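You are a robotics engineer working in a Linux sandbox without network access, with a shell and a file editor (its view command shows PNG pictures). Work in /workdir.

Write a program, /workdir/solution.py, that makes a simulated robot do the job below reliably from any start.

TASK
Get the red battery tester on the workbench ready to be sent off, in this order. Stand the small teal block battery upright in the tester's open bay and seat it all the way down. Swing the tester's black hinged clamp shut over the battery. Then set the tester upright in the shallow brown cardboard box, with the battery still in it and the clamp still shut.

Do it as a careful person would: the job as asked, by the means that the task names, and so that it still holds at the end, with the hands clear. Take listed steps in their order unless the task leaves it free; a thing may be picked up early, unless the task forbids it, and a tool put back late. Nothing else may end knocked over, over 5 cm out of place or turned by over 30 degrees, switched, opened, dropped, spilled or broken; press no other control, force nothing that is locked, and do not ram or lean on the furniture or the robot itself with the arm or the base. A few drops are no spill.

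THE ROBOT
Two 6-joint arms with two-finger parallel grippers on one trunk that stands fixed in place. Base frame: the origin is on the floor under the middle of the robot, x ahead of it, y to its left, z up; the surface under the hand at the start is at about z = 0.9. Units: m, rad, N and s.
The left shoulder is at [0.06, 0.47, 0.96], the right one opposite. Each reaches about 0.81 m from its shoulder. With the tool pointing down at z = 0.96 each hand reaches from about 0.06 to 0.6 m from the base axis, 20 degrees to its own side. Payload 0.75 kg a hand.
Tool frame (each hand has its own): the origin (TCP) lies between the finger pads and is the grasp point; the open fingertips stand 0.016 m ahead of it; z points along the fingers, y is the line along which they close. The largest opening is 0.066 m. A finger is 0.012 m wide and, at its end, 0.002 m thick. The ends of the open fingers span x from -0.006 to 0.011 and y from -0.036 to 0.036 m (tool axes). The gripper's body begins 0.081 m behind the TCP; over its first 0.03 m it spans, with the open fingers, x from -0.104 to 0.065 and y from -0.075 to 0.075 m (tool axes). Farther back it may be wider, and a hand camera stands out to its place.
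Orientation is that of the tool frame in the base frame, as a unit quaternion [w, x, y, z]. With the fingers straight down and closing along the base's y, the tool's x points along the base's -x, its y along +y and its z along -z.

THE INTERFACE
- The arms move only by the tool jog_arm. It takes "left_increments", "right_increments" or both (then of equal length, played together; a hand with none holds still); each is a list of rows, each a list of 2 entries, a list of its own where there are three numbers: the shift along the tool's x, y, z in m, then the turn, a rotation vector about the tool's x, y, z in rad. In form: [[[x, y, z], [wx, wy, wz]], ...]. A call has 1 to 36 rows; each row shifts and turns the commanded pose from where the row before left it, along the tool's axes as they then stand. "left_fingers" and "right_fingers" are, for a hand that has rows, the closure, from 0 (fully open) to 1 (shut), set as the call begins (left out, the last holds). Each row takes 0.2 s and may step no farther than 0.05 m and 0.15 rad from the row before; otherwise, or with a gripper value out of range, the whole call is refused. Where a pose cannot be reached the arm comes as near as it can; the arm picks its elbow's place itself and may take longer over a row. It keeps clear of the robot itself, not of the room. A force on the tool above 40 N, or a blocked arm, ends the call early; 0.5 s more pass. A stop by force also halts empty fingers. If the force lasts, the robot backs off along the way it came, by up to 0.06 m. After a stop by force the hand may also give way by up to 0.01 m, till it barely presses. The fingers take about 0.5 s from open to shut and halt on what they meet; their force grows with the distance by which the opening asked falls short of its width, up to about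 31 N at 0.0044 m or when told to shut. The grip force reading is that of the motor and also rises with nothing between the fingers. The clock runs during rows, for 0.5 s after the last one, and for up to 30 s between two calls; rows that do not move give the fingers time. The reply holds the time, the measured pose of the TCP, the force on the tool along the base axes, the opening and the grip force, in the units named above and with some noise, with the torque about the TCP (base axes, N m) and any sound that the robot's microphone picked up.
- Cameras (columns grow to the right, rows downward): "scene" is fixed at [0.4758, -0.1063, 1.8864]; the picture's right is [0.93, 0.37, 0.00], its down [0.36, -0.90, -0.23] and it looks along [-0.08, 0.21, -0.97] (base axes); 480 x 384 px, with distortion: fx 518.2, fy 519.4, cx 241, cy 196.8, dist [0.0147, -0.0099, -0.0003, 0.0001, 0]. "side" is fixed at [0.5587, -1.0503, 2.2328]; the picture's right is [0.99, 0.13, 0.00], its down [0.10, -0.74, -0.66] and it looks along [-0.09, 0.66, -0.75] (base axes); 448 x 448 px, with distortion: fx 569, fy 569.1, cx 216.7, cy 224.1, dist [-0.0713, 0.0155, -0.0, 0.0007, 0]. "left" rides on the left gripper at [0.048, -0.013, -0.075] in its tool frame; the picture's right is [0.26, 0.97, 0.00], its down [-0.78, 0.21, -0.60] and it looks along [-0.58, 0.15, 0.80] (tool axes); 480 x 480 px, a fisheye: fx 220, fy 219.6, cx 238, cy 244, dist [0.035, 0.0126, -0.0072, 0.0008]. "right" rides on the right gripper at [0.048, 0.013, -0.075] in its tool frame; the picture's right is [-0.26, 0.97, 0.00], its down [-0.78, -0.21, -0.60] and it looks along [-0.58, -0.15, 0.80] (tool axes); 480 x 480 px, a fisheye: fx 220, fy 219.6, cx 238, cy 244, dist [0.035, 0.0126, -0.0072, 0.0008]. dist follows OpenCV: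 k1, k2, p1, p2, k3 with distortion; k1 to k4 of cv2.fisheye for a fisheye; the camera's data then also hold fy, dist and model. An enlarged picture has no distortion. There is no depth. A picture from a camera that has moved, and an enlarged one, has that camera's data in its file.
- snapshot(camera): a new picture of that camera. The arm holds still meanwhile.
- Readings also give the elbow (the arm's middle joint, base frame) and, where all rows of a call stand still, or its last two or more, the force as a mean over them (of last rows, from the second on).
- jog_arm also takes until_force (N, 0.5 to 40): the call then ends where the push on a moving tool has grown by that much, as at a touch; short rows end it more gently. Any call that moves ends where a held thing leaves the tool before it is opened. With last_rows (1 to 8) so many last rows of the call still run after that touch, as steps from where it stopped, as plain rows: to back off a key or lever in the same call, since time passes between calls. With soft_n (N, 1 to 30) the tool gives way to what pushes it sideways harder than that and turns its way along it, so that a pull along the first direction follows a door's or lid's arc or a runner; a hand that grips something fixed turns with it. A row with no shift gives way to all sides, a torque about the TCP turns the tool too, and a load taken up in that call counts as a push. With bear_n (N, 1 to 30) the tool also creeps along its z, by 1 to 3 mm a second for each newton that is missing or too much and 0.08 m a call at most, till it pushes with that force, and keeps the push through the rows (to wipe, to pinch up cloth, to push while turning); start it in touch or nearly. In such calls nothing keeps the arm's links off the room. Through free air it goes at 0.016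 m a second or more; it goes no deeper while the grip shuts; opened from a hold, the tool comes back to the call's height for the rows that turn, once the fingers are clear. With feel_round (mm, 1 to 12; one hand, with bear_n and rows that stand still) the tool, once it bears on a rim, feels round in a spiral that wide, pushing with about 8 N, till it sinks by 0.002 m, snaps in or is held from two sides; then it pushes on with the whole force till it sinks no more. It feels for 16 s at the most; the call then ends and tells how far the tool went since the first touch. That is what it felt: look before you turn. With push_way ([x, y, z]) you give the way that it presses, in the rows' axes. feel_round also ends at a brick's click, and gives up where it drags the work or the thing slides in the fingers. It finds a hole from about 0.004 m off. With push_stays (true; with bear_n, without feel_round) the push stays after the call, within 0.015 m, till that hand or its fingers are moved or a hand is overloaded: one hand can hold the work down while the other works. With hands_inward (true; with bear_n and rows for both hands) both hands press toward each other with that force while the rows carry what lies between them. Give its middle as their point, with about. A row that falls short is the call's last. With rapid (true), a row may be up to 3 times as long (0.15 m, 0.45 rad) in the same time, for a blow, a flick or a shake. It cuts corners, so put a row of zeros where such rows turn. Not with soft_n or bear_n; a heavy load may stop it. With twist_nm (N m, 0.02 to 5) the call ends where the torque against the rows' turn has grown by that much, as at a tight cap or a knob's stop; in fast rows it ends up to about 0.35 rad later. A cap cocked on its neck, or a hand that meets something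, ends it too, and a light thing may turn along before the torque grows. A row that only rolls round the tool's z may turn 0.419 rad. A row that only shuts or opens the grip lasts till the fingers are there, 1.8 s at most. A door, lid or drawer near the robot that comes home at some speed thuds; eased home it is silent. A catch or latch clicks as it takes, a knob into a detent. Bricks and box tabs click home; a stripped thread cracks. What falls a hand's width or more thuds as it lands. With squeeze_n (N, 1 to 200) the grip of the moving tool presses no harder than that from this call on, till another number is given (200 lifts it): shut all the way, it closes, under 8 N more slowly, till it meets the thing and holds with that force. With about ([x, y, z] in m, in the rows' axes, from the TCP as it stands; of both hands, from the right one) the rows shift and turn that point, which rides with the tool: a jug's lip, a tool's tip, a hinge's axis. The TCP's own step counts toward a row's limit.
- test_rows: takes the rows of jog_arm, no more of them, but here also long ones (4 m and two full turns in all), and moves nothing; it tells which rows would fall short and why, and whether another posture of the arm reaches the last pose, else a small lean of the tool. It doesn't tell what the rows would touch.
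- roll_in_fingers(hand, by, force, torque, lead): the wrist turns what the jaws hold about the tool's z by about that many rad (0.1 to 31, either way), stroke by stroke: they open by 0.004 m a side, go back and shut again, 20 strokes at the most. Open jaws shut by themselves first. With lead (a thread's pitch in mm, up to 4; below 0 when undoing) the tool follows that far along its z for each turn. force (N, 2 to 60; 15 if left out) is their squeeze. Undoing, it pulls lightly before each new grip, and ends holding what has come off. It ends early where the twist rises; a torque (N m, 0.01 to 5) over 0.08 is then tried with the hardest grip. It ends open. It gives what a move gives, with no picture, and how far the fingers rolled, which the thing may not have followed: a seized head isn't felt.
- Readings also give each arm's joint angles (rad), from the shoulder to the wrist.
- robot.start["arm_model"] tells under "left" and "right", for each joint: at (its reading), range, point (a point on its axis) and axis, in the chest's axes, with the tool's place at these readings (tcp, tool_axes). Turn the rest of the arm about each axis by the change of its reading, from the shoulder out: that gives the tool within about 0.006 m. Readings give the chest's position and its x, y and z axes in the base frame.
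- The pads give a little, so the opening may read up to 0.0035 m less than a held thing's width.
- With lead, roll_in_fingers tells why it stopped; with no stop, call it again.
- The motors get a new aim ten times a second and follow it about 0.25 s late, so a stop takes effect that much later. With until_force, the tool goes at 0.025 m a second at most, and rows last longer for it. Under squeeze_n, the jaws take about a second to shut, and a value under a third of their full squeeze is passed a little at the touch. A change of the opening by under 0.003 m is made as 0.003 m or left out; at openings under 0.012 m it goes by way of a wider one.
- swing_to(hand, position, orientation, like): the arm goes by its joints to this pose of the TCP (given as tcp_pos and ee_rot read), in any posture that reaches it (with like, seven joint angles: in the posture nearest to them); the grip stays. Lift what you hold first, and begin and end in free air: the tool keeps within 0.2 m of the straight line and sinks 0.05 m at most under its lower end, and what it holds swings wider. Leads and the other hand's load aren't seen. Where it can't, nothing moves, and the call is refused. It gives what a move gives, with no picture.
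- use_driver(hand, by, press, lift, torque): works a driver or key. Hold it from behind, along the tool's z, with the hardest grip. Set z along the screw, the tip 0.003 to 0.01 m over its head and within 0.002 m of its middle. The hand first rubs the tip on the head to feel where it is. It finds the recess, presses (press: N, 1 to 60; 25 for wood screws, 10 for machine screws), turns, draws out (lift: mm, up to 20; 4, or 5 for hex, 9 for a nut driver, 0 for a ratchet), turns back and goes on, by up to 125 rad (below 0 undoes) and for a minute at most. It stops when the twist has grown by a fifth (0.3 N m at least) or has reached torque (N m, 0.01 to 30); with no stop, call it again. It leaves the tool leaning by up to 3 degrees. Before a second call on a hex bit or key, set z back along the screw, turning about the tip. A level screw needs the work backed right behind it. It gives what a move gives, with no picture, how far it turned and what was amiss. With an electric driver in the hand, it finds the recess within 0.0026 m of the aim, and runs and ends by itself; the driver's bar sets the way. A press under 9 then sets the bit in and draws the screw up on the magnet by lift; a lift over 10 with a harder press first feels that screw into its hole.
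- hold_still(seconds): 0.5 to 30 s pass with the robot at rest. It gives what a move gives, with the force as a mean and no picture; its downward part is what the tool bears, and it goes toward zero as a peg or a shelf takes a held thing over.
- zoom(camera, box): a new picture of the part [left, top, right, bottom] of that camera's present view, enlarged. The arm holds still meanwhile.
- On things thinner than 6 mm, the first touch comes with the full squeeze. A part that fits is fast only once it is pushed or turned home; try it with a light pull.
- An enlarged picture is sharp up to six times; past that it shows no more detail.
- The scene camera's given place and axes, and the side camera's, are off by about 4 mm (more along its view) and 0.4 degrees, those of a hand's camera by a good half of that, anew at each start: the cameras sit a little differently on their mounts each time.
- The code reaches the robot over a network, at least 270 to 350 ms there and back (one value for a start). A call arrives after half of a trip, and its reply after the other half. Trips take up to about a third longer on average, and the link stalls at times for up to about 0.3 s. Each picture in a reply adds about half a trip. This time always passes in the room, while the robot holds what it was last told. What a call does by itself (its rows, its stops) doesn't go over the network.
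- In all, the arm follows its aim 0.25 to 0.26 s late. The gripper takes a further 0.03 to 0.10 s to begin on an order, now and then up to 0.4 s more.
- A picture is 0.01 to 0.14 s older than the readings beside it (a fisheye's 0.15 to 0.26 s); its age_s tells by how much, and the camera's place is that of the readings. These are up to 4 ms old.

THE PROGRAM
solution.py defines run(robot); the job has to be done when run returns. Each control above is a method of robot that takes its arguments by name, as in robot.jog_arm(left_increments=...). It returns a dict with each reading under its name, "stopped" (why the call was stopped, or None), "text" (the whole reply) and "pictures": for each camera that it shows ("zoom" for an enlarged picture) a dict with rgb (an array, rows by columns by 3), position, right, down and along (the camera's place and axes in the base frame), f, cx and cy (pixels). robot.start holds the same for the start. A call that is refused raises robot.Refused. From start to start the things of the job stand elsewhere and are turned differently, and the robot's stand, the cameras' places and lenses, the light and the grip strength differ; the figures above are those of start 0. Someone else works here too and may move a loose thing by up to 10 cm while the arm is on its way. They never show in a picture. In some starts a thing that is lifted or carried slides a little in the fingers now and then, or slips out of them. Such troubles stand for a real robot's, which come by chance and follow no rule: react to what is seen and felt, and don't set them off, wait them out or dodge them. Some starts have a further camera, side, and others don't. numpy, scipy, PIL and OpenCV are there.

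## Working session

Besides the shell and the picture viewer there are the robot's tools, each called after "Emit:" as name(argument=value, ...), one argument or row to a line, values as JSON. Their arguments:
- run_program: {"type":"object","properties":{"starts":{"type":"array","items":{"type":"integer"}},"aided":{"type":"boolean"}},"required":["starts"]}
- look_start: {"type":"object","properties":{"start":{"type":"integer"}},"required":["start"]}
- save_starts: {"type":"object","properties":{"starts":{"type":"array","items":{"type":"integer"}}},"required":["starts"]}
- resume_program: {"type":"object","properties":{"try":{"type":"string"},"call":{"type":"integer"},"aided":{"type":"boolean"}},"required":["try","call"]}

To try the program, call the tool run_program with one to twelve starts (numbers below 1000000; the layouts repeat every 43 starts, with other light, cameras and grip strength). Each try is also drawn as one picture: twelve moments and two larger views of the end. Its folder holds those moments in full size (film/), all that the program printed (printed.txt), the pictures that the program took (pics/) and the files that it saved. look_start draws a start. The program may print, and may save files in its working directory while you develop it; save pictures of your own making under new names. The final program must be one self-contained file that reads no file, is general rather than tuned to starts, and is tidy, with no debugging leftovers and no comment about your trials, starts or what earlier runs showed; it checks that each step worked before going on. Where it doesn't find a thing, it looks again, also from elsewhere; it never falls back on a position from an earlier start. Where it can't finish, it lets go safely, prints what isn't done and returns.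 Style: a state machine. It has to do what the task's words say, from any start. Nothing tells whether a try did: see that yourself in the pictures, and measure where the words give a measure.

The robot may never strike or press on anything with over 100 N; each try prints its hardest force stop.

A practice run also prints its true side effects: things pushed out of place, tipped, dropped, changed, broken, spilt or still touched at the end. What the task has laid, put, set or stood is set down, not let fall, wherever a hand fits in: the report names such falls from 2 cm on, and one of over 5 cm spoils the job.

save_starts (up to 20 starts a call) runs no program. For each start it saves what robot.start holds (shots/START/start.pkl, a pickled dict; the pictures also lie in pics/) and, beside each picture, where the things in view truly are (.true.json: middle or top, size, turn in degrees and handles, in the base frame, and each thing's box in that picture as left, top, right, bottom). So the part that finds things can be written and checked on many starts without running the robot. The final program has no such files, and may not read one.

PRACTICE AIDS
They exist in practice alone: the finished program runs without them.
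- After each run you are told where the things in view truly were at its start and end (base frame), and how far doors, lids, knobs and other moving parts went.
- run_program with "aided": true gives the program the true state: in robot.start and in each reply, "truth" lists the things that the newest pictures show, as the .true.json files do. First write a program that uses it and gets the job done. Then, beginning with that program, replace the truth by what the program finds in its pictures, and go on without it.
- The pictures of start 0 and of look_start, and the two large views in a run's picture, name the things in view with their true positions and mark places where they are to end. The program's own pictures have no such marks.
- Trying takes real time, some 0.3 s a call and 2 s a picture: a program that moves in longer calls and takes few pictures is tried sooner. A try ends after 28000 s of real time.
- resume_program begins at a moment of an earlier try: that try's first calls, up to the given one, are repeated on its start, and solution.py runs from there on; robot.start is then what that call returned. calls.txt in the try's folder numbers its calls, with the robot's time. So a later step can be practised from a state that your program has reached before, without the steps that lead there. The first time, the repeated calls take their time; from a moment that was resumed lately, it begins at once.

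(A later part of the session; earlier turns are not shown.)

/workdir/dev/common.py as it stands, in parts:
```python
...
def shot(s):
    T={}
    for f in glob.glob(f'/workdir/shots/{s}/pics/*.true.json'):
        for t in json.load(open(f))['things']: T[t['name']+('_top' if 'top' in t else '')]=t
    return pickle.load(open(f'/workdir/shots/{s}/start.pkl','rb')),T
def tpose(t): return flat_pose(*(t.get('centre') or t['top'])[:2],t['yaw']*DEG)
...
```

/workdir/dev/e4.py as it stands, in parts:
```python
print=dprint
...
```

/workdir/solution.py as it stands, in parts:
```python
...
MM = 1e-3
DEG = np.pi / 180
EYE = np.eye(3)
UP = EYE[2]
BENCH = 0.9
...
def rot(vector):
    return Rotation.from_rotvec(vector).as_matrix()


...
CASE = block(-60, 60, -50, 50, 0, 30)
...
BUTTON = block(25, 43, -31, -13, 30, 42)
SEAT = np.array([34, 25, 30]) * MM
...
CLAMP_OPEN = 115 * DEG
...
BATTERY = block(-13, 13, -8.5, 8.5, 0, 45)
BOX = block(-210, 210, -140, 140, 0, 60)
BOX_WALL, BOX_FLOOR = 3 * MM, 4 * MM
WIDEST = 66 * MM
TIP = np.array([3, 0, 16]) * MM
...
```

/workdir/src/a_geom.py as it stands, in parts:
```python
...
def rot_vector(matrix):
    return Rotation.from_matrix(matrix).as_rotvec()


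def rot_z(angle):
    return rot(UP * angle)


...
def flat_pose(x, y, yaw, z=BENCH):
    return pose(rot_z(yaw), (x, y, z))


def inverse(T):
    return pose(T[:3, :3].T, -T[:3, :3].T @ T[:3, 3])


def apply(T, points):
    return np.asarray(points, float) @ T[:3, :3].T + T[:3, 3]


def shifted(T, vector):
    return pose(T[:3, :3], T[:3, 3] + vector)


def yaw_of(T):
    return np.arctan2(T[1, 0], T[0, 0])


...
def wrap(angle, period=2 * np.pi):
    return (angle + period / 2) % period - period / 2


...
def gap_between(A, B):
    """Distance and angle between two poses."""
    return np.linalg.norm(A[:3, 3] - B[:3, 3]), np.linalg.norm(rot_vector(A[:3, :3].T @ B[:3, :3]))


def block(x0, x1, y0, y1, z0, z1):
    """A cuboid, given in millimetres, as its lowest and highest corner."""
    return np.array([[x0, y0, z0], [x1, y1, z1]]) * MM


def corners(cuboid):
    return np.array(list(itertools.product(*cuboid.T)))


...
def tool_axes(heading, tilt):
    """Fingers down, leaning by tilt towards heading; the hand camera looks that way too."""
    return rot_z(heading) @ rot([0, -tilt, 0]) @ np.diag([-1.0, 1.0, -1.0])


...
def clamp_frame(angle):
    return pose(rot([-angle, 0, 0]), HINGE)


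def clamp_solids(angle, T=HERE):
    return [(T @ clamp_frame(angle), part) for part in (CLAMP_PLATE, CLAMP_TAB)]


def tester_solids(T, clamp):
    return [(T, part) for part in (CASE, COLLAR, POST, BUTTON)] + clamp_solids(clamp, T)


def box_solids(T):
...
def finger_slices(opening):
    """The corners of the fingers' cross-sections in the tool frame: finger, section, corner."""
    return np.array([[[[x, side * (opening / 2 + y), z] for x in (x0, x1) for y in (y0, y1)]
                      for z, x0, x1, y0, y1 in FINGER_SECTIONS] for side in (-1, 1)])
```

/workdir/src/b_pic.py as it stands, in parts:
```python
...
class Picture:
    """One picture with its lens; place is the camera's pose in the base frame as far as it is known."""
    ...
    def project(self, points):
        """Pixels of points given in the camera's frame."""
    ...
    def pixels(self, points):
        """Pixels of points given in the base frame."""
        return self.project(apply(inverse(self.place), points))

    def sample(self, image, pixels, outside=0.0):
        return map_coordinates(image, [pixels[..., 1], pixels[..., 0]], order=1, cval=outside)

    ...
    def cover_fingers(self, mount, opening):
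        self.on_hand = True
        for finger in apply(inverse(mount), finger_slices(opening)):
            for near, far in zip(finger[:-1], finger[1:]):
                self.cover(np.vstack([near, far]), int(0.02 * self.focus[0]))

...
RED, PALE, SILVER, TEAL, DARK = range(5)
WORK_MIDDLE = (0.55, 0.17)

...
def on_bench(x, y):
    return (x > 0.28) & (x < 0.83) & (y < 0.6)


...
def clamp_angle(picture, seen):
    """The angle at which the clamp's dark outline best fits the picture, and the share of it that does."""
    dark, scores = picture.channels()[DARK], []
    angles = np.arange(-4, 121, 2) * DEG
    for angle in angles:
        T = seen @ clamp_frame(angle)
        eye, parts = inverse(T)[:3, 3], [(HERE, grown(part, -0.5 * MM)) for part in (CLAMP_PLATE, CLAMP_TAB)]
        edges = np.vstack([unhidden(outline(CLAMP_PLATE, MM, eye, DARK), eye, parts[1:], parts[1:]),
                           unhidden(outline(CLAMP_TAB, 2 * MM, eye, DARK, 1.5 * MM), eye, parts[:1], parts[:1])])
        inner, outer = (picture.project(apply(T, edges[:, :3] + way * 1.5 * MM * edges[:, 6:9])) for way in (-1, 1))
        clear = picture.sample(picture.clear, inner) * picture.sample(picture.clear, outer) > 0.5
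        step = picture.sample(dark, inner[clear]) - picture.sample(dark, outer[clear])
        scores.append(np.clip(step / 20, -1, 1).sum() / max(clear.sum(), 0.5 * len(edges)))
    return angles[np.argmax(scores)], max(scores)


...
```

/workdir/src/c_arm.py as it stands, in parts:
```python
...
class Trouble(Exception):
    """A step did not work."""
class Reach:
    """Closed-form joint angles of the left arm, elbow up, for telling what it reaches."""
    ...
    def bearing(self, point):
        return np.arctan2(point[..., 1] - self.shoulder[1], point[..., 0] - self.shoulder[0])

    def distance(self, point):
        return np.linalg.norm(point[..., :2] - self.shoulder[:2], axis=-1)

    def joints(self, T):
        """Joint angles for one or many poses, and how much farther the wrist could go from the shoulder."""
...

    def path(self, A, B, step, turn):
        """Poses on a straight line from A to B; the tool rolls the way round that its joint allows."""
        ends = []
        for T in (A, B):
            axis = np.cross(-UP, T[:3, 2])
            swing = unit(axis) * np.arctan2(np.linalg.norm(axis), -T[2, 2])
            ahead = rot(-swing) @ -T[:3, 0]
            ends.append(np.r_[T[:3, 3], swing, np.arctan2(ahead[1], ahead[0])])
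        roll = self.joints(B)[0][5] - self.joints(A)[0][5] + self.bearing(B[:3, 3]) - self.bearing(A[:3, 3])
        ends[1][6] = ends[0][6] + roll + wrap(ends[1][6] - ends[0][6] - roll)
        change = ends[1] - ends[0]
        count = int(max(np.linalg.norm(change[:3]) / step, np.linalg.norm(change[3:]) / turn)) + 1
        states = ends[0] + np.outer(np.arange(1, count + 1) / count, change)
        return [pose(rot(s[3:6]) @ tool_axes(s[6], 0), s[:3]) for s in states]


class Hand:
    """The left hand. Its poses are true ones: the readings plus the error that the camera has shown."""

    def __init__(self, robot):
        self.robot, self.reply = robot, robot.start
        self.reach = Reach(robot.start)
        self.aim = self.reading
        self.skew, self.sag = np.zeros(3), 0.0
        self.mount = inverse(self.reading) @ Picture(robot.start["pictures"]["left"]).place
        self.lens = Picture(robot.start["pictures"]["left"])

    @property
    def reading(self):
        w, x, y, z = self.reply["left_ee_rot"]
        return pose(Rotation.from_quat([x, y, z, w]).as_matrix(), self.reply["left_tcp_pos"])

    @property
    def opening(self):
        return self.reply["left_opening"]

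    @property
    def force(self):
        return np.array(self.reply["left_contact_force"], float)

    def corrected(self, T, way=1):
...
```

```bash
cd /workdir; python3 - <<'EOF'
p='src/b_pic.py';s=open(p).read()
s=s.replace('''        step = picture.sample(dark, inner[clear]) - picture.sample(dark, outer[clear])
        scores.append(np.clip(step / 20, -1, 1).sum() / max(clear.sum(), 0.5 * len(edges)))''','''        inner, outer = picture.sample(dark, inner[clear]), picture.sample(dark, outer[clear])
        agree = np.clip((inner - outer) / 20, -1, 1) - (inner < BLACK)
        scores.append(agree.sum() / max(clear.sum(), 0.5 * len(edges)))''')
s=s.replace("WORK_MIDDLE = (0.55, 0.17)","BLACK = -25 * np.log(125)\nWORK_MIDDLE = (0.55, 0.17)")
open(p,'w').write(s)

p='src/c_arm.py';s=open(p).read()
a=s.index('    def path(self');
s=s[:a]+'''    def path(self, A, B, step, turn):
        """Poses on a straight line from A to B; the tool rolls the way round that its joint allows."""
        flip = np.diag([-1.0, 1.0, -1.0])
        ends = np.array([np.r_[T[:3, 3], Rotation.from_matrix(T[:3, :3] @ flip).as_euler("ZXY")] for T in (A, B)])
        roll = self.joints(B)[0][5] - self.joints(A)[0][5] + self.bearing(B[:3, 3]) - self.bearing(A[:3, 3])
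        change = ends[1] - ends[0]
        change[3] = roll + wrap(change[3] - roll)
        count = int(max(np.linalg.norm(change[:3]) / step, np.linalg.norm(change[3:]) / turn)) + 1
        states = ends[0] + np.outer(np.arange(1, count + 1) / count, change)
        axes = Rotation.from_euler("ZXY", states[:, 3:]).as_matrix() @ flip
        return [pose(matrix, state[:3]) for matrix, state in zip(axes, states)]


class Hand:
    """The left hand. Its poses are true ones: the readings plus the error that the cameras have shown."""

    def __init__(self, robot):
        self.robot, self.reply = robot, robot.start
        self.reach = Reach(robot.start)
        self.aim = self.reading
        self.skew, self.offset = np.zeros(3), np.zeros(3)
        self.lens = Picture(robot.start["pictures"]["left"])
        self.mount = inverse(self.reading) @ self.lens.place

    @property
    def reading(self):
        w, x, y, z = self.reply["left_ee_rot"]
        return pose(Rotation.from_quat([x, y, z, w]).as_matrix(), self.reply["left_tcp_pos"])

    @property
    def pose(self):
        return self.corrected(self.reading)

    @property
    def opening(self):
        return self.reply["left_opening"]

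    def corrected(self, T, way=1):
        """True poses from read ones, or the other way round."""
        out = np.array(T, float).reshape(-1, 4, 4)
        error = rot(np.outer(self.reach.bearing(out[:, :3, 3]), UP)) @ self.skew
        out[:, :3, :3] = rot(way * error) @ out[:, :3, :3]
        out[:, :3, 3] += way * self.offset
        return out.reshape(np.shape(T))

    def room(self, T):
        return self.reach.room(self.corrected(T, -1))

    def correct_by(self, picture, seen, true):
        """Corrects the hand's pose so that a thing seen in its newest picture has this true pose."""
        fix = rot_vector(true[:3, :3] @ (picture.place @ seen)[:3, :3].T)
        self.skew = self.skew + rot_z(-self.reach.bearing(self.reading[:3, 3])) @ fix
        self.offset = self.offset + true[:3, 3] - (self.pose @ self.mount @ seen)[:3, 3]
        picture.place = self.pose @ self.mount

    def level_by(self, picture, seen, floor):
        """Corrects the hand's lean and height from a thing that stands level at this height."""
        thing = picture.place @ seen
        fix = rot(np.cross(thing[:3, 2], UP))
        spot = self.pose[:3, 3] + fix @ (thing[:3, 3] - self.pose[:3, 3])
        self.correct_by(picture, seen, flat_pose(*spot[:2], yaw_of(fix @ thing[:3, :3]), floor))

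    def play(self, poses, opening=None):
        """Sends the commanded pose through these poses, given as the motors read them."""
        options = {} if opening is None else {"left_fingers": float(np.clip(1 - opening / WIDEST, 0, 1))}
        for first in range(0, len(poses), 36):
            rows = []
            for T in poses[first:first + 36]:
                step = inverse(self.aim) @ T
                rows.append([step[:3, 3].tolist(), rot_vector(step[:3, :3]).tolist()])
                self.aim = T
            self.reply = self.robot.jog_arm(left_increments=rows, **options)
            if self.reply["stopped"] or "out of reach" in self.reply["text"]:
                self.aim = self.reading
                raise Trouble(f"the arm stopped short ({self.reply['stopped'] or 'out of reach'})")

    def move(self, *targets, step=0.03, opening=None):
        poses = [self.aim]
        for T in targets:
            poses += self.reach.path(poses[-1], self.corrected(T, -1), step, 0.12)
        self.play(poses[1:], opening)

    def nudge(self, *targets, step=0.008, gain=1.0):
        """Moves the commanded pose by what the hand lacks to each target, keeping what friction takes."""
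        poses, now = [self.aim], self.reading
        for wanted in self.corrected(targets, -1):
            turn = rot(gain * rot_vector(wanted[:3, :3] @ now[:3, :3].T))
            goal = pose(turn @ self.aim[:3, :3], self.aim[:3, 3] + gain * (wanted[:3, 3] - now[:3, 3]))
            poses += self.reach.path(poses[-1], goal, step, 0.06)
        self.play(poses[1:])

    def settle(self, target, within=1.5 * MM, tries=5):
        """Nudges until the hand is at the target; it may be off twice as far in height as sideways."""
        for tried in range(tries + 1):
            off = np.linalg.norm((self.pose - target)[:3, 3] * [1, 1, 0.5])
            if off < within and gap_between(self.pose, target)[1] < 1.5 * DEG + 5 * within:
                return True
            if tried < tries:
                self.nudge(target, gain=0.9)
        return off < 2 * within

    def grip(self, opening):
        self.play([self.aim] * 4, opening)

    def look(self, points=None):
        """A picture from the hand's camera: the whole view, or enlarged around these points."""
        if points is None:
            data = self.robot.snapshot(camera="left")["pictures"]["left"]
        else:
            at = self.lens.project(apply(inverse(self.pose @ self.mount), points))
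            data = self.robot.zoom(camera="left", box=frame_around(at, self.lens.size, 45, 140))["pictures"]["zoom"]
        picture = Picture(data)
        picture.place, picture.reading = self.pose @ self.mount, self.reading
        picture.cover_fingers(self.mount, self.opening)
        return picture


def frame_around(pixels, size, least, most):
    middle = (pixels.min(0) + pixels.max(0)) / 2
    half = np.clip(np.ptp(pixels, axis=0).max() / 2 + 12, least, most)
    middle = np.clip(middle, half, size - half)
    return [int(v) for v in (*(middle - half), *(middle + half))]
'''
open(p,'w').write(s)
EOF
cat > src/d_plan.py <<'EOF'


# ---------------------------------------------------------------- keeping clear

def skin(cuboid, spacing):
    """Points spread over a cuboid's surface."""
    axes = [np.linspace(low, high, int((high - low) / spacing) + 2) for low, high in cuboid.T]
    points = np.stack(np.meshgrid(*axes), -1).reshape(-1, 3)
    return points[(np.isclose(points, cuboid[0]) | np.isclose(points, cuboid[1])).any(1)]


GRIPPER_BLOCKS = [block(-22, 24, -76, 76, -103, -75), block(24, 65, -27, 1, -94, -71),
                  block(-114, -50, -24, 24, -142, -95), block(-40, 32, -40, 40, -135, -86),
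                  block(-33, 33, -33, 33, -230, -135)]
GRIPPER_BODY = np.vstack([skin(part, spacing * MM) for part, spacing in zip(GRIPPER_BLOCKS, (16, 14, 18, 25, 40))])
BENCH_TOP = (pose(EYE, (0.6, 0, BENCH)), block(-400, 400, -900, 900, -100, 0))
HOPELESS = 50.0
CARRY = 0.082


@functools.lru_cache(maxsize=None)
def gripper_points(opening):
    slices = finger_slices(opening)
    slices = np.concatenate([slices, (slices[:, :, :2] + slices[:, :, 2:]) / 2], 2)
    between = [slices[:, :-1] * (1 - share) + slices[:, 1:] * share for share in (0, 1 / 3, 2 / 3)]
    return np.vstack([np.reshape(between, (-1, 3)), GRIPPER_BODY])


def skin_of(solids):
    return np.vstack([apply(T, skin(cuboid, 16 * MM)) for T, cuboid in solids])


def clearance(poses, points, solids):
    """For each pose, the least distance of the points that it carries from the solids; negative inside."""
    poses = np.reshape(poses, (-1, 4, 4))
    least, extent = np.full(len(poses), 0.06), np.linalg.norm(points, axis=1).max()
    for T, cuboid in solids:
        local, half = shifted(inverse(T), -cuboid.mean(0)) @ poses, (cuboid[1] - cuboid[0]) / 2
        near = np.linalg.norm(np.maximum(abs(local[:, :3, 3]) - half, 0), axis=1) < extent + least
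        beyond = abs(local[near, :3, :3] @ points.T + local[near, :3, 3:]) - half[:, None]
        gaps = np.sqrt((np.maximum(beyond, 0) ** 2).sum(1)) + np.minimum(beyond.max(1), 0)
        least[near] = np.minimum(least[near], gaps.min(1))
    return least


def shortfall_cost(have, wanted, least):
    return (np.maximum(wanted - have, 0) / (10 * MM)) ** 2 + HOPELESS * (have < least)


def gap_cost(gap):
    return shortfall_cost(gap, 24 * MM, 6 * MM)


# ---------------------------------------------------------------- ways to do each step

def tip_at(point, heading, tilt):
    """The tool's pose with its fingertips at the point."""
    axes = tool_axes(heading, tilt)
    return pose(axes, point - axes @ TIP)


def backed(T, distance):
    return shifted(T, -distance * T[:3, 2])


class Way:
    """One way to do a step: the tool's poses in the frame of the thing it works on, and its cost."""

    def __init__(self, poses, opening, cost, width=0.0):
        self.poses, self.opening, self.cost, self.width = np.array(poses), opening, cost, width

    def gap(self, frame, solids):
        return clearance(frame @ self.poses, gripper_points(self.opening), solids).min()


def grip_way(grip, opening, cost, width):
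    return Way([backed(grip, 0.05), backed(grip, 0.022), grip], opening, cost, width)


def views(point, distance, cost_of):
    """Ways to look at a point; cost_of rates the heading and the tilt."""
    return [Way([backed(tip_at(point, heading, tilt), distance)], WIDEST, cost_of(heading, tilt))
            for heading in np.arange(0, 360, 20) * DEG for tilt in np.array([5, 20, 35, 50]) * DEG]


def tester_grips(clamp):
    """Grips across the bay's collar, or across the collar and the post."""
    ways = []
    for (x, y, heading, cost), tilt in itertools.product(
            ((34, 20, 90, 0.0), (34, 23, -90, 0.3), (33, 29, 0, 1.0), (34, 29, 180, 1.2)), np.arange(0, 56, 5) * DEG):
        grip = tip_at(np.array([x, y, 33.5 + 6 * np.sin(tilt)]) * MM, heading * DEG, tilt)
        way = grip_way(grip, 56 * MM if heading % 180 else 53 * MM, cost + (tilt / (50 * DEG)) ** 2, 40.5 * MM)
        if way.gap(HERE, [(HERE, BUTTON)]) > 4 * MM and way.gap(HERE, clamp_solids(clamp)) > 3 * MM:
            ways.append(way)
    return ways


def battery_grip(heading, tilt, depth=19 * MM):
    """A grip in the battery's frame; a heading along its y takes it by the narrow faces."""
    grip = tip_at(np.array([0, 0, BATTERY[1, 2] - depth]) + rot_z(heading)[:, 0] * MM * np.sin(tilt), heading, tilt)
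    width = 2 * abs(grip[:3, 1]) @ BATTERY[1]
    return grip_way(grip, round(width + 24 * MM, 3), 0.0, width)


def insertion_way(grip, width, cost=0.0):
    """Brings the battery, held with this grip, over the bay and down into it, and draws back."""
    seated = shifted(grip, SEAT)
    above = shifted(seated, 0.026 * UP)
    front = shifted(above, np.cross(grip[:3, 1], UP) * -0.03 + 0.012 * UP)
    return Way([front, above, seated, backed(seated, 0.045)], round(width + 8 * MM, 3), cost, width)


def insertions():
    ways = []
    for heading, tilts, depth, cost in ((90, range(0, 51, 5), 19, 0.0), (0, range(30, 51, 5), 13, 2.0),
                                        (180, range(30, 51, 5), 13, 2.5)):
        for tilt in np.array(tilts) * DEG:
            take = battery_grip(heading * DEG, tilt, depth * MM)
            ways.append(insertion_way(take.poses[-1], take.width, cost + ((tilt - 20 * DEG) / (30 * DEG)) ** 2))
            ways[-1].take = take
    return ways


def clamp_pushes():
    """Ways to lay the inside of one open finger behind the clamp and draw it along its arc."""
    ways = []
    for side, skew, tilt in itertools.product((1, -1), np.arange(-40, 41, 20) * DEG, np.arange(15, 61, 15) * DEG):
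        axes = tool_axes(np.arctan2(np.sin(skew), side * np.cos(skew)), tilt)
        pad = TIP + [0, side * WIDEST / 2, -12 * MM]
        lead = 4 * MM + 9 * MM * abs(np.tan(skew))
        spots = [apply(clamp_frame(angle * DEG), [0, -50 * MM, 0]) + [0, lead + extra * MM, 0]
                 for angle, extra in ((115, 20), (115, 0), (100, 0), (85, 0), (70, 0), (55, 0), (42, 0))]
        poses = [pose(axes, spot - axes @ pad) for spot in spots]
        way = Way([backed(poses[0], 0.05)] + poses + [backed(poses[-1], 0.05)], WIDEST,
                  (skew / (35 * DEG)) ** 2 + (tilt / (40 * DEG) - 1) ** 2)
        if (Way(way.poses[:2], WIDEST, 0).gap(HERE, tester_solids(HERE, CLAMP_OPEN)) > 5 * MM
                and way.gap(HERE, tester_solids(HERE, 0.0)) > 8 * MM):
            ways.append(way)
    return ways


# ---------------------------------------------------------------- planning

class Scene:
    """What is known of the things on the bench."""

    def __init__(self):
        self.tester = self.battery = self.box = None
        self.clamp, self.loaded = CLAMP_OPEN, False
        self.others = []

    @property
    def shut(self):
        return self.clamp < 9 * DEG

    def in_box(self, points, margin=0.0):
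        return self.box is not None and (abs(apply(inverse(self.box), points)[..., :2]) < BOX[1, :2] - margin).all()

    def floor_under(self, T):
        return BENCH + BOX_FLOOR * self.in_box(T[:3, 3])

    def shape(self, name, T=HERE):
        if name == "battery":
            return [(T, BATTERY)]
        return tester_solids(T, self.clamp) + [(T, BATTERY + SEAT)] * self.loaded

    def solids(self, *leave_out):
        solids = self.others + ([] if self.box is None else box_solids(self.box))
        for name, T in (("tester", self.tester), ("battery", None if self.loaded else self.battery)):
            if T is not None and name not in leave_out:
                solids = solids + self.shape(name, T)
        return solids


class Planner:
    """Chooses among the ways by what the arm reaches and what stands about."""

    def __init__(self, hand, scene):
        self.hand, self.scene = hand, scene
        self.insertions, self.pushes = insertions(), clamp_pushes()
        self.shut_grips, self.open_grips = tester_grips(0.0), tester_grips(CLAMP_OPEN)
        self.battery_grips = [battery_grip(heading * DEG, tilt * DEG)
                              for heading in (0, 90, 180, 270) for tilt in range(-135, 136, 15)]
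        self.tester_views = views(np.array([15, 20, 45]) * MM, 0.16,
                                  lambda heading, tilt: 3 * max(-np.sin(heading), 0) ** 4 + (tilt / 0.4 - 1) ** 2)
        self.battery_views = views(np.zeros(3), 0.12, lambda heading, tilt: (wrap(heading) / 1.5) ** 2 + tilt)
        self.box_views = views(np.zeros(3), 0.36, lambda heading, tilt: wrap(heading) ** 2 + (tilt / 0.6 - 1) ** 2)

    def pose_costs(self, poses):
        """The cost of tool poses by the arm's reach and by how low the gripper's body comes."""
        body = np.vstack([corners(part) for part in GRIPPER_BLOCKS[:3]])
        lowest = (poses[..., 2, :3] @ body.T).min(-1) + poses[..., 2, 3] - BENCH
        awkward = (poses[..., 2, 2] > -np.cos(62 * DEG)) | (abs(poses[..., 2, 1]) > 0.3)
        return (shortfall_cost(self.hand.room(poses), 28 * MM, 6 * MM)
                + shortfall_cost(lowest, 35 * MM, 10 * MM) + 2 * HOPELESS * awkward)

    def costs(self, ways, frames):
        """For each frame and way, its cost without regard to what stands about."""
        poses = np.reshape(frames, (-1, 1, 1, 4, 4)) @ np.array([way.poses for way in ways])
        return self.pose_costs(poses).max(-1) + [way.cost for way in ways]

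    def full_costs(self, ways, frame, solids):
        return self.costs(ways, frame)[0] + [gap_cost(way.gap(frame, solids)) for way in ways]

    def best(self, ways, frame, solids, extra=0.0):
        """The cheapest way, with its cost."""
        costs = self.costs(ways, frame)[0] + extra
        choice, least = None, np.inf
        for index in np.argsort(costs):
            if costs[index] >= least:
                break
            cost = costs[index] + gap_cost(ways[index].gap(frame, solids))
            if cost < least:
                choice, least = ways[index], cost
        return choice, least

    def facing(self, point):
        """A frame at the point with its x pointing away from the shoulder."""
        return pose(rot_z(self.hand.reach.bearing(point)), point)

    def resting_place(self, way):
        """The best place in the box for the tester when it is held in this way, with its cost."""
        box, yaws = self.scene.box, np.arange(0, 360, 10) * DEG
        spots, costs = [], []
        for yaw, margins in itertools.product(yaws, itertools.product((0.016, 0.025, 0.04, 0.06), repeat=2)):
            room = BOX[1, :2] - BOX_WALL - abs(rot_z(yaw)[:2, :2]) @ CASE[1, :2] - margins
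            T = flat_pose(0, 0, yaw, BOX_FLOOR)
            spots += [shifted(T, [*(room * signs), 0]) for signs in itertools.product((-1, 1), repeat=2)]
            costs += [sum((max(0.04 - margin, 0) / 0.018) ** 2 for margin in margins)] * 4
        spots = box @ np.array(spots)
        raised = np.array([way.poses[0], way.poses[-1], shifted(way.poses[-1], CARRY * UP)])
        costs = costs + self.pose_costs(spots[:, None] @ raised).max(-1)
        choice, least, solids = None, np.inf, box_solids(box) + self.scene.others
        for index in np.argsort(costs)[:100]:
            if costs[index] >= least:
                break
            cost = costs[index] + gap_cost(way.gap(spots[index], solids))
            if cost < least:
                choice, least = spots[index], cost
        return choice, least

    def boxing_costs(self):
        return np.array([self.resting_place(way)[1] for way in self.shut_grips])

    def taking_costs(self):
        return self.full_costs([way.take for way in self.insertions], self.scene.battery, self.scene.solids("battery"))

    def tester_steps(self):
        """For each step still to be done on the tester, its ways and what each of them entails elsewhere."""
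        steps = [(self.shut_grips, self.boxing_costs())]
        if not self.scene.shut:
            steps.append((self.pushes, 0.0))
        if not self.scene.loaded:
            steps.append((self.insertions, np.minimum(self.taking_costs(), 4.0)))
        return steps

    def battery_steps(self):
        inserting = self.full_costs(self.insertions, self.scene.tester, self.scene.solids("tester", "battery"))
        return [([way.take for way in self.insertions], inserting - inserting.min())]

    def outlook(self, steps, frame, solids):
        return sum(self.best(ways, frame, solids, extra)[1] for ways, extra in steps)

    def shift(self, name, grips, steps, rests, limit):
        """The best way to put a thing elsewhere on the bench before these steps: grip and place, or None."""
        now, solids = getattr(self.scene, name), self.scene.solids(name)
        taking = self.full_costs(grips, now, solids)
        grips, taking = [way for way, cost in zip(grips, taking) if cost < HOPELESS], taking[taking < HOPELESS]
        places = np.array([flat_pose(now[0, 3] + dx, now[1, 3] + dy, yaw) @ rest for rest in rests
                           for yaw in np.arange(0, 360, 15) * DEG
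                           for dx, dy in itertools.product(np.arange(-6, 7) * 0.03, repeat=2)])
        points = skin_of(self.scene.shape(name))
        edge = 0.04 + abs(points[:, 0]).max()
        places = places[on_bench(places[:, 0, 3] - edge, places[:, 1, 3]) & (places[:, 0, 3] < 0.68)
                        & (self.hand.reach.distance(places[:, :3, 3]) < 0.62)]
        places = places[np.array([not self.scene.in_box(T[:3, 3]) for T in places], bool)]
        costs = shortfall_cost(clearance(places, points, solids), 35 * MM, 12 * MM)
        places, costs = places[costs < HOPELESS], costs[costs < HOPELESS]
        if not grips or not len(places):
            return None
        turns = np.arccos(np.clip((np.trace(now[:3, :3].T @ places[:, :3, :3], 0, 1, 2) - 1) / 2, -1, 1))
        costs += np.linalg.norm(places[:, :3, 3] - now[:3, 3], axis=1) / 0.15 + (turns / 2) ** 2
        rough = costs + (self.costs(grips, places) + taking).min(1)
        rough += sum((self.costs(ways, places) + extra).min(1) for ways, extra in steps)
        choice = None
        for index in np.argsort(rough)[:60]:
            if rough[index] >= limit:
                break
            grip, cost = self.best(grips, places[index], solids, taking)
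            cost += costs[index] + self.outlook(steps, places[index], solids)
            if cost < limit:
                choice, limit = (grip, places[index]), cost
        return choice

    def route(self, goal, points, solids, margin=25 * MM):
        """Poses through which the hand, with these points riding on it, gets to the goal most safely."""
        start, reach = self.hand.pose, self.hand.reach

        def over(T, height, pull):
            rise = max(BENCH + height - apply(T, points)[:, 2].min(), 0)
            return shifted(T, rise * UP - min(pull, rise) * rot_z(reach.bearing(T[:3, 3]))[:, 0])

        options = [[goal]] + [[over(start, height, pull), over(goal, height, pull), goal]
                              for height in (0.02, 0.05, CARRY + 0.005, 0.13, 0.175) for pull in (0, 0.03, 0.08)]
        options += [[backed(start, 0.05), over(backed(start, 0.05), height, pull), over(goal, height, pull), goal]
                    for height in (0.11, 0.175) for pull in (0, 0.05)]
        rated = []
        for vias in options:
            poses = [start]
            for T in vias:
                poses += reach.path(poses[-1], T, 0.015, 0.12)
            poses = np.array(poses)
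            gaps, rooms = clearance(poses, points, solids), self.hand.room(poses)
            along = np.r_[0, np.cumsum(np.linalg.norm(np.diff(poses[:, :3, 3], axis=0), axis=1))]
            wanted = np.minimum(margin, np.minimum(gaps[0] + 0.4 * along, gaps[-1] + 0.4 * (along[-1] - along)))
            cost = (4 * shortfall_cost(gaps, wanted, np.minimum(wanted - 8 * MM, 3 * MM)).max()
                    + shortfall_cost(rooms, 12 * MM, min(rooms[0], rooms[-1], 3 * MM) - MM).max() + along[-1] / 0.2)
            rated.append((cost, vias))
        cost, vias = min(rated, key=lambda item: item[0])
        if cost >= HOPELESS:
            raise Trouble("no clear way for the hand")
        return vias
EOF
cat > dev/p1.py <<'EOF'
from common import *
class FakeRobot:
    def __init__(s,st): s.start=st
def setup(s):
    st,T=shot(s);H=Hand(FakeRobot(st));S=Scene();S.tester=tpose(T['battery tester']);S.battery=tpose(T['block battery']);S.box=tpose(T['ornament box_top'])
    b=T.get('pool water tester read button');px,py=(b['centre'][0]+.063,b['centre'][1]) if b else (.6,.4)
    S.others=[(flat_pose(px,py,0),block(-94,94,-54,54,0,54)),(flat_pose(px,py,0),block(0,80,-35,35,0,88)),(flat_pose(px+.08,py-.12,0),block(-18,18,-18,18,0,66))]
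    return H,S
def nm(w):
    if w is None:return '--'
    T=w.poses[-1];return f"h{np.arctan2(-T[0,1],T[1,1])/DEG:.0f}t{np.arctan2(-T[2,0],-T[2,2])/DEG:.0f}"
def pl(T):return f"({T[0,3]:.2f},{T[1,3]:.2f},{yaw_of(T)/DEG:.0f})"
if __name__=='__main__':
  P=None
  for s in (map(int,sys.argv[1:]) if sys.argv[1:] else range(43)):
    H,S=setup(s);t0=time.time()
    if P is None:
        P=Planner(H,S)
        for k in('pushes','shut_grips','open_grips'):print(k,' '.join(nm(w) for w in getattr(P,k)))
    P.hand,P.scene=H,S;o=f"{s} {pl(S.tester)}"
    for k in range(3):
        steps=P.tester_steps();c=P.outlook(steps,S.tester,S.solids('tester'))
        sh=P.shift('tester',P.open_grips,steps,[HERE],c-3)
        if sh is None:break
        S.tester=sh[1];o+=f" {c:.0f} SHIFT {nm(sh[0])} {pl(sh[1])}"
    for k in range(2):
        steps=P.battery_steps();c=P.outlook(steps,S.battery,S.solids('battery'))
        sh=P.shift('battery',P.battery_grips,steps,[HERE],c-3)
        if sh is None:break
        S.battery=sh[1];o+=f" {c:.0f} BAT {nm(sh[0])}"
    i,ci=P.best(P.insertions,S.tester,S.solids('tester','battery'),P.taking_costs())
    p,cp=P.best(P.pushes,S.tester,S.solids('tester','battery'))
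    l,cl=P.best(P.shut_grips,S.tester,S.solids('tester','battery'),P.boxing_costs())
    print(o,f"ins {nm(i)} {ci:.1f} push {nm(p)} {cp:.1f} lift {nm(l)} {cl:.1f} {time.time()-t0:.0f}s")
EOF
cd dev; python3 p1.py
```

```text
pushes h-40t15 h-40t30 h-40t45 h-40t60 h-20t15 h-20t30 h-20t45 h-20t60 h-0t15 h-0t30 h-0t45 h-0t60 h20t15 h20t30 h20t45 h20t60 h40t15 h40t30 h40t45 h40t60 h-140t15 h-140t30 h-140t45 h-140t60 h-160t15 h-160t30 h-160t45 h-160t60 h180t15 h180t30 h180t45 h180t60 h160t15 h160t30 h160t45 h160t60 h140t15 h140t30 h140t45 h140t60
shut_grips h90t-0 h90t5 h90t10 h90t15 h90t20 h90t25 h90t30 h90t35 h90t40 h90t45 h90t50 h90t55 h-90t-0 h-90t5 h-90t10 h-90t15 h-90t20 h-90t25 h-90t30 h-90t35 h-90t40 h-90t45 h-90t50 h-90t55 h-0t40 h-0t45 h-0t50 h-0t55 h180t40 h180t45 h180t50 h180t55
open_grips h90t-0 h90t5 h90t10 h90t15 h90t20 h90t25 h90t30 h90t35 h90t40 h90t45 h90t50 h90t55 h-0t45 h-0t50 h-0t55 h180t45 h180t50 h180t55
0 (0.55,0.14,-27) ins h-0t30 2.1 push h-0t45 0.0 lift h-0t45 1.8 3s
1 (0.60,0.16,36) 56 BAT h90t45 ins h-0t50 3.2 push h-20t45 0.5 lift h-90t50 1.5 3s
2 (0.54,0.12,10) 143 BAT h90t45 ins h-0t30 2.1 push h-0t45 0.0 lift h-90t35 0.8 3s
3 (0.53,0.19,-84) ins h90t20 0.0 push h-0t60 0.2 lift h90t20 0.4 3s
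4 (0.45,0.15,-176) ins h90t30 1.8 push h180t45 0.0 lift h90t35 0.5 3s
5 (0.41,0.11,9) ins h90t-0 1.1 push h-0t45 0.0 lift h-90t35 0.8 3s
6 (0.42,0.13,82) ins h90t10 0.1 push h180t45 0.0 lift h-90t35 0.8 3s
7 (0.57,0.23,2) ins h-0t30 2.1 push h-0t45 0.0 lift h-0t45 1.8 3s
8 (0.56,0.13,-91) ins h90t40 0.4 push h20t60 1.2 lift h90t35 2.0 3s
9 (0.59,0.10,-122) 98 SHIFT h90t35 (0.41,0.25,-135) ins h90t-0 56.9 push h180t45 0.0 lift h180t45 4.3 4s
10 (0.51,0.16,-107) ins h90t20 0.2 push h20t60 0.6 lift h90t30 0.4 3s
11 (0.60,0.18,169) ins h90t45 0.8 push h180t45 0.0 lift h90t40 0.7 3s
12 (0.64,0.19,143) ins h180t30 2.6 push h180t45 0.0 lift h180t40 1.8 3s
13 (0.62,0.14,17) ins h-0t50 3.0 push h-20t60 0.6 lift h-0t50 2.0 3s
14 (0.58,0.23,21) ins h-0t30 2.1 push h-0t45 0.0 lift h-90t20 0.5 2s
15 (0.59,0.12,-10) ins h-0t35 5.0 push h-0t45 0.2 lift h-0t45 1.8 3s
16 (0.46,0.15,55) ins h-0t30 2.5 push h-20t45 0.3 lift h-90t35 0.8 3s
17 (0.41,0.14,-117) ins h90t20 0.0 push h-0t60 0.2 lift h90t35 0.5 3s
18 (0.55,0.18,-94) ins h90t25 0.0 push h20t60 0.6 lift h90t35 0.5 3s
19 (0.62,0.26,19) ins h-0t30 2.1 push h-0t45 0.0 lift h-0t40 1.6 2s
20 (0.50,0.09,133) 10 SHIFT h90t-0 (0.47,0.12,150) ins h90t20 0.0 push h180t45 0.0 lift h180t40 3.4 4s
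21 (0.47,0.15,153) ins h90t20 0.0 push h180t45 0.0 lift h90t35 0.5 3s
22 (0.43,0.16,-73) ins h90t-0 3.0 push h-0t45 0.0 lift h90t35 0.5 3s
23 (0.39,0.13,166) ins h90t10 0.2 push h180t45 0.0 lift h90t35 0.5 3s
24 (0.57,0.21,95) ins h180t35 2.8 push h180t45 0.0 lift h-90t40 1.0 3s
25 (0.63,0.18,148) ins h180t30 2.6 push h180t45 0.0 lift h180t40 1.8 3s
26 (0.46,0.11,117) ins h90t10 0.1 push h180t45 0.0 lift h180t40 3.3 3s
27 (0.46,0.22,175) ins h180t30 2.6 push h180t45 0.0 lift h90t25 0.2 3s
28 (0.61,0.12,-15) 181 BAT h90t-15 ins h-0t40 2.5 push h-0t60 0.3 lift h-0t55 4.5 3s
29 (0.46,0.07,-5) 62 SHIFT h-0t45 (0.40,0.13,30) ins h-0t30 3.1 push h-0t45 0.0 lift h180t45 6.0 4s
30 (0.42,0.10,84) 59 BAT h-0t30 ins h90t10 0.1 push h180t45 0.0 lift h-90t50 1.5 3s
31 (0.65,0.20,-151) 7 SHIFT h90t35 (0.56,0.29,-150) ins h180t30 2.7 push h180t45 0.0 lift h90t35 0.5 4s
32 (0.53,0.16,1) ins h-0t30 2.1 push h-0t45 0.0 lift h-90t25 0.6 2s
33 (0.59,0.20,1) ins h-0t30 2.1 push h-0t45 0.0 lift h-0t40 1.6 3s
34 (0.58,0.30,-97) ins h90t20 0.0 push h20t60 0.6 lift h90t15 0.1 2s
35 (0.42,0.11,-24) ins h90t25 131.8 push h-0t45 0.0 lift h-90t55 4.2 3s
36 (0.40,0.14,-172) ins h90t20 0.0 push h180t45 0.0 lift h90t25 0.3 3s
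37 (0.56,0.12,-159) ins h90t25 0.0 push h160t60 0.6 lift h90t35 0.5 3s
38 (0.55,0.10,-144) ins h90t30 0.1 push h140t60 2.0 lift h90t45 5.1 3s
39 (0.55,0.11,-50) ins h-0t35 2.3 push h-0t45 0.0 lift h-0t55 3.7 3s
40 (0.64,0.23,94) 59 BAT h-0t30 ins h180t40 2.9 push h-160t45 0.3 lift h-90t15 0.4 3s
41 (0.43,0.11,-175) ins h180t30 2.6 push h180t45 0.0 lift h90t50 1.0 3s
42 (0.52,0.12,83) ins h180t30 2.6 push h180t45 0.0 lift h180t40 3.3 3s
```

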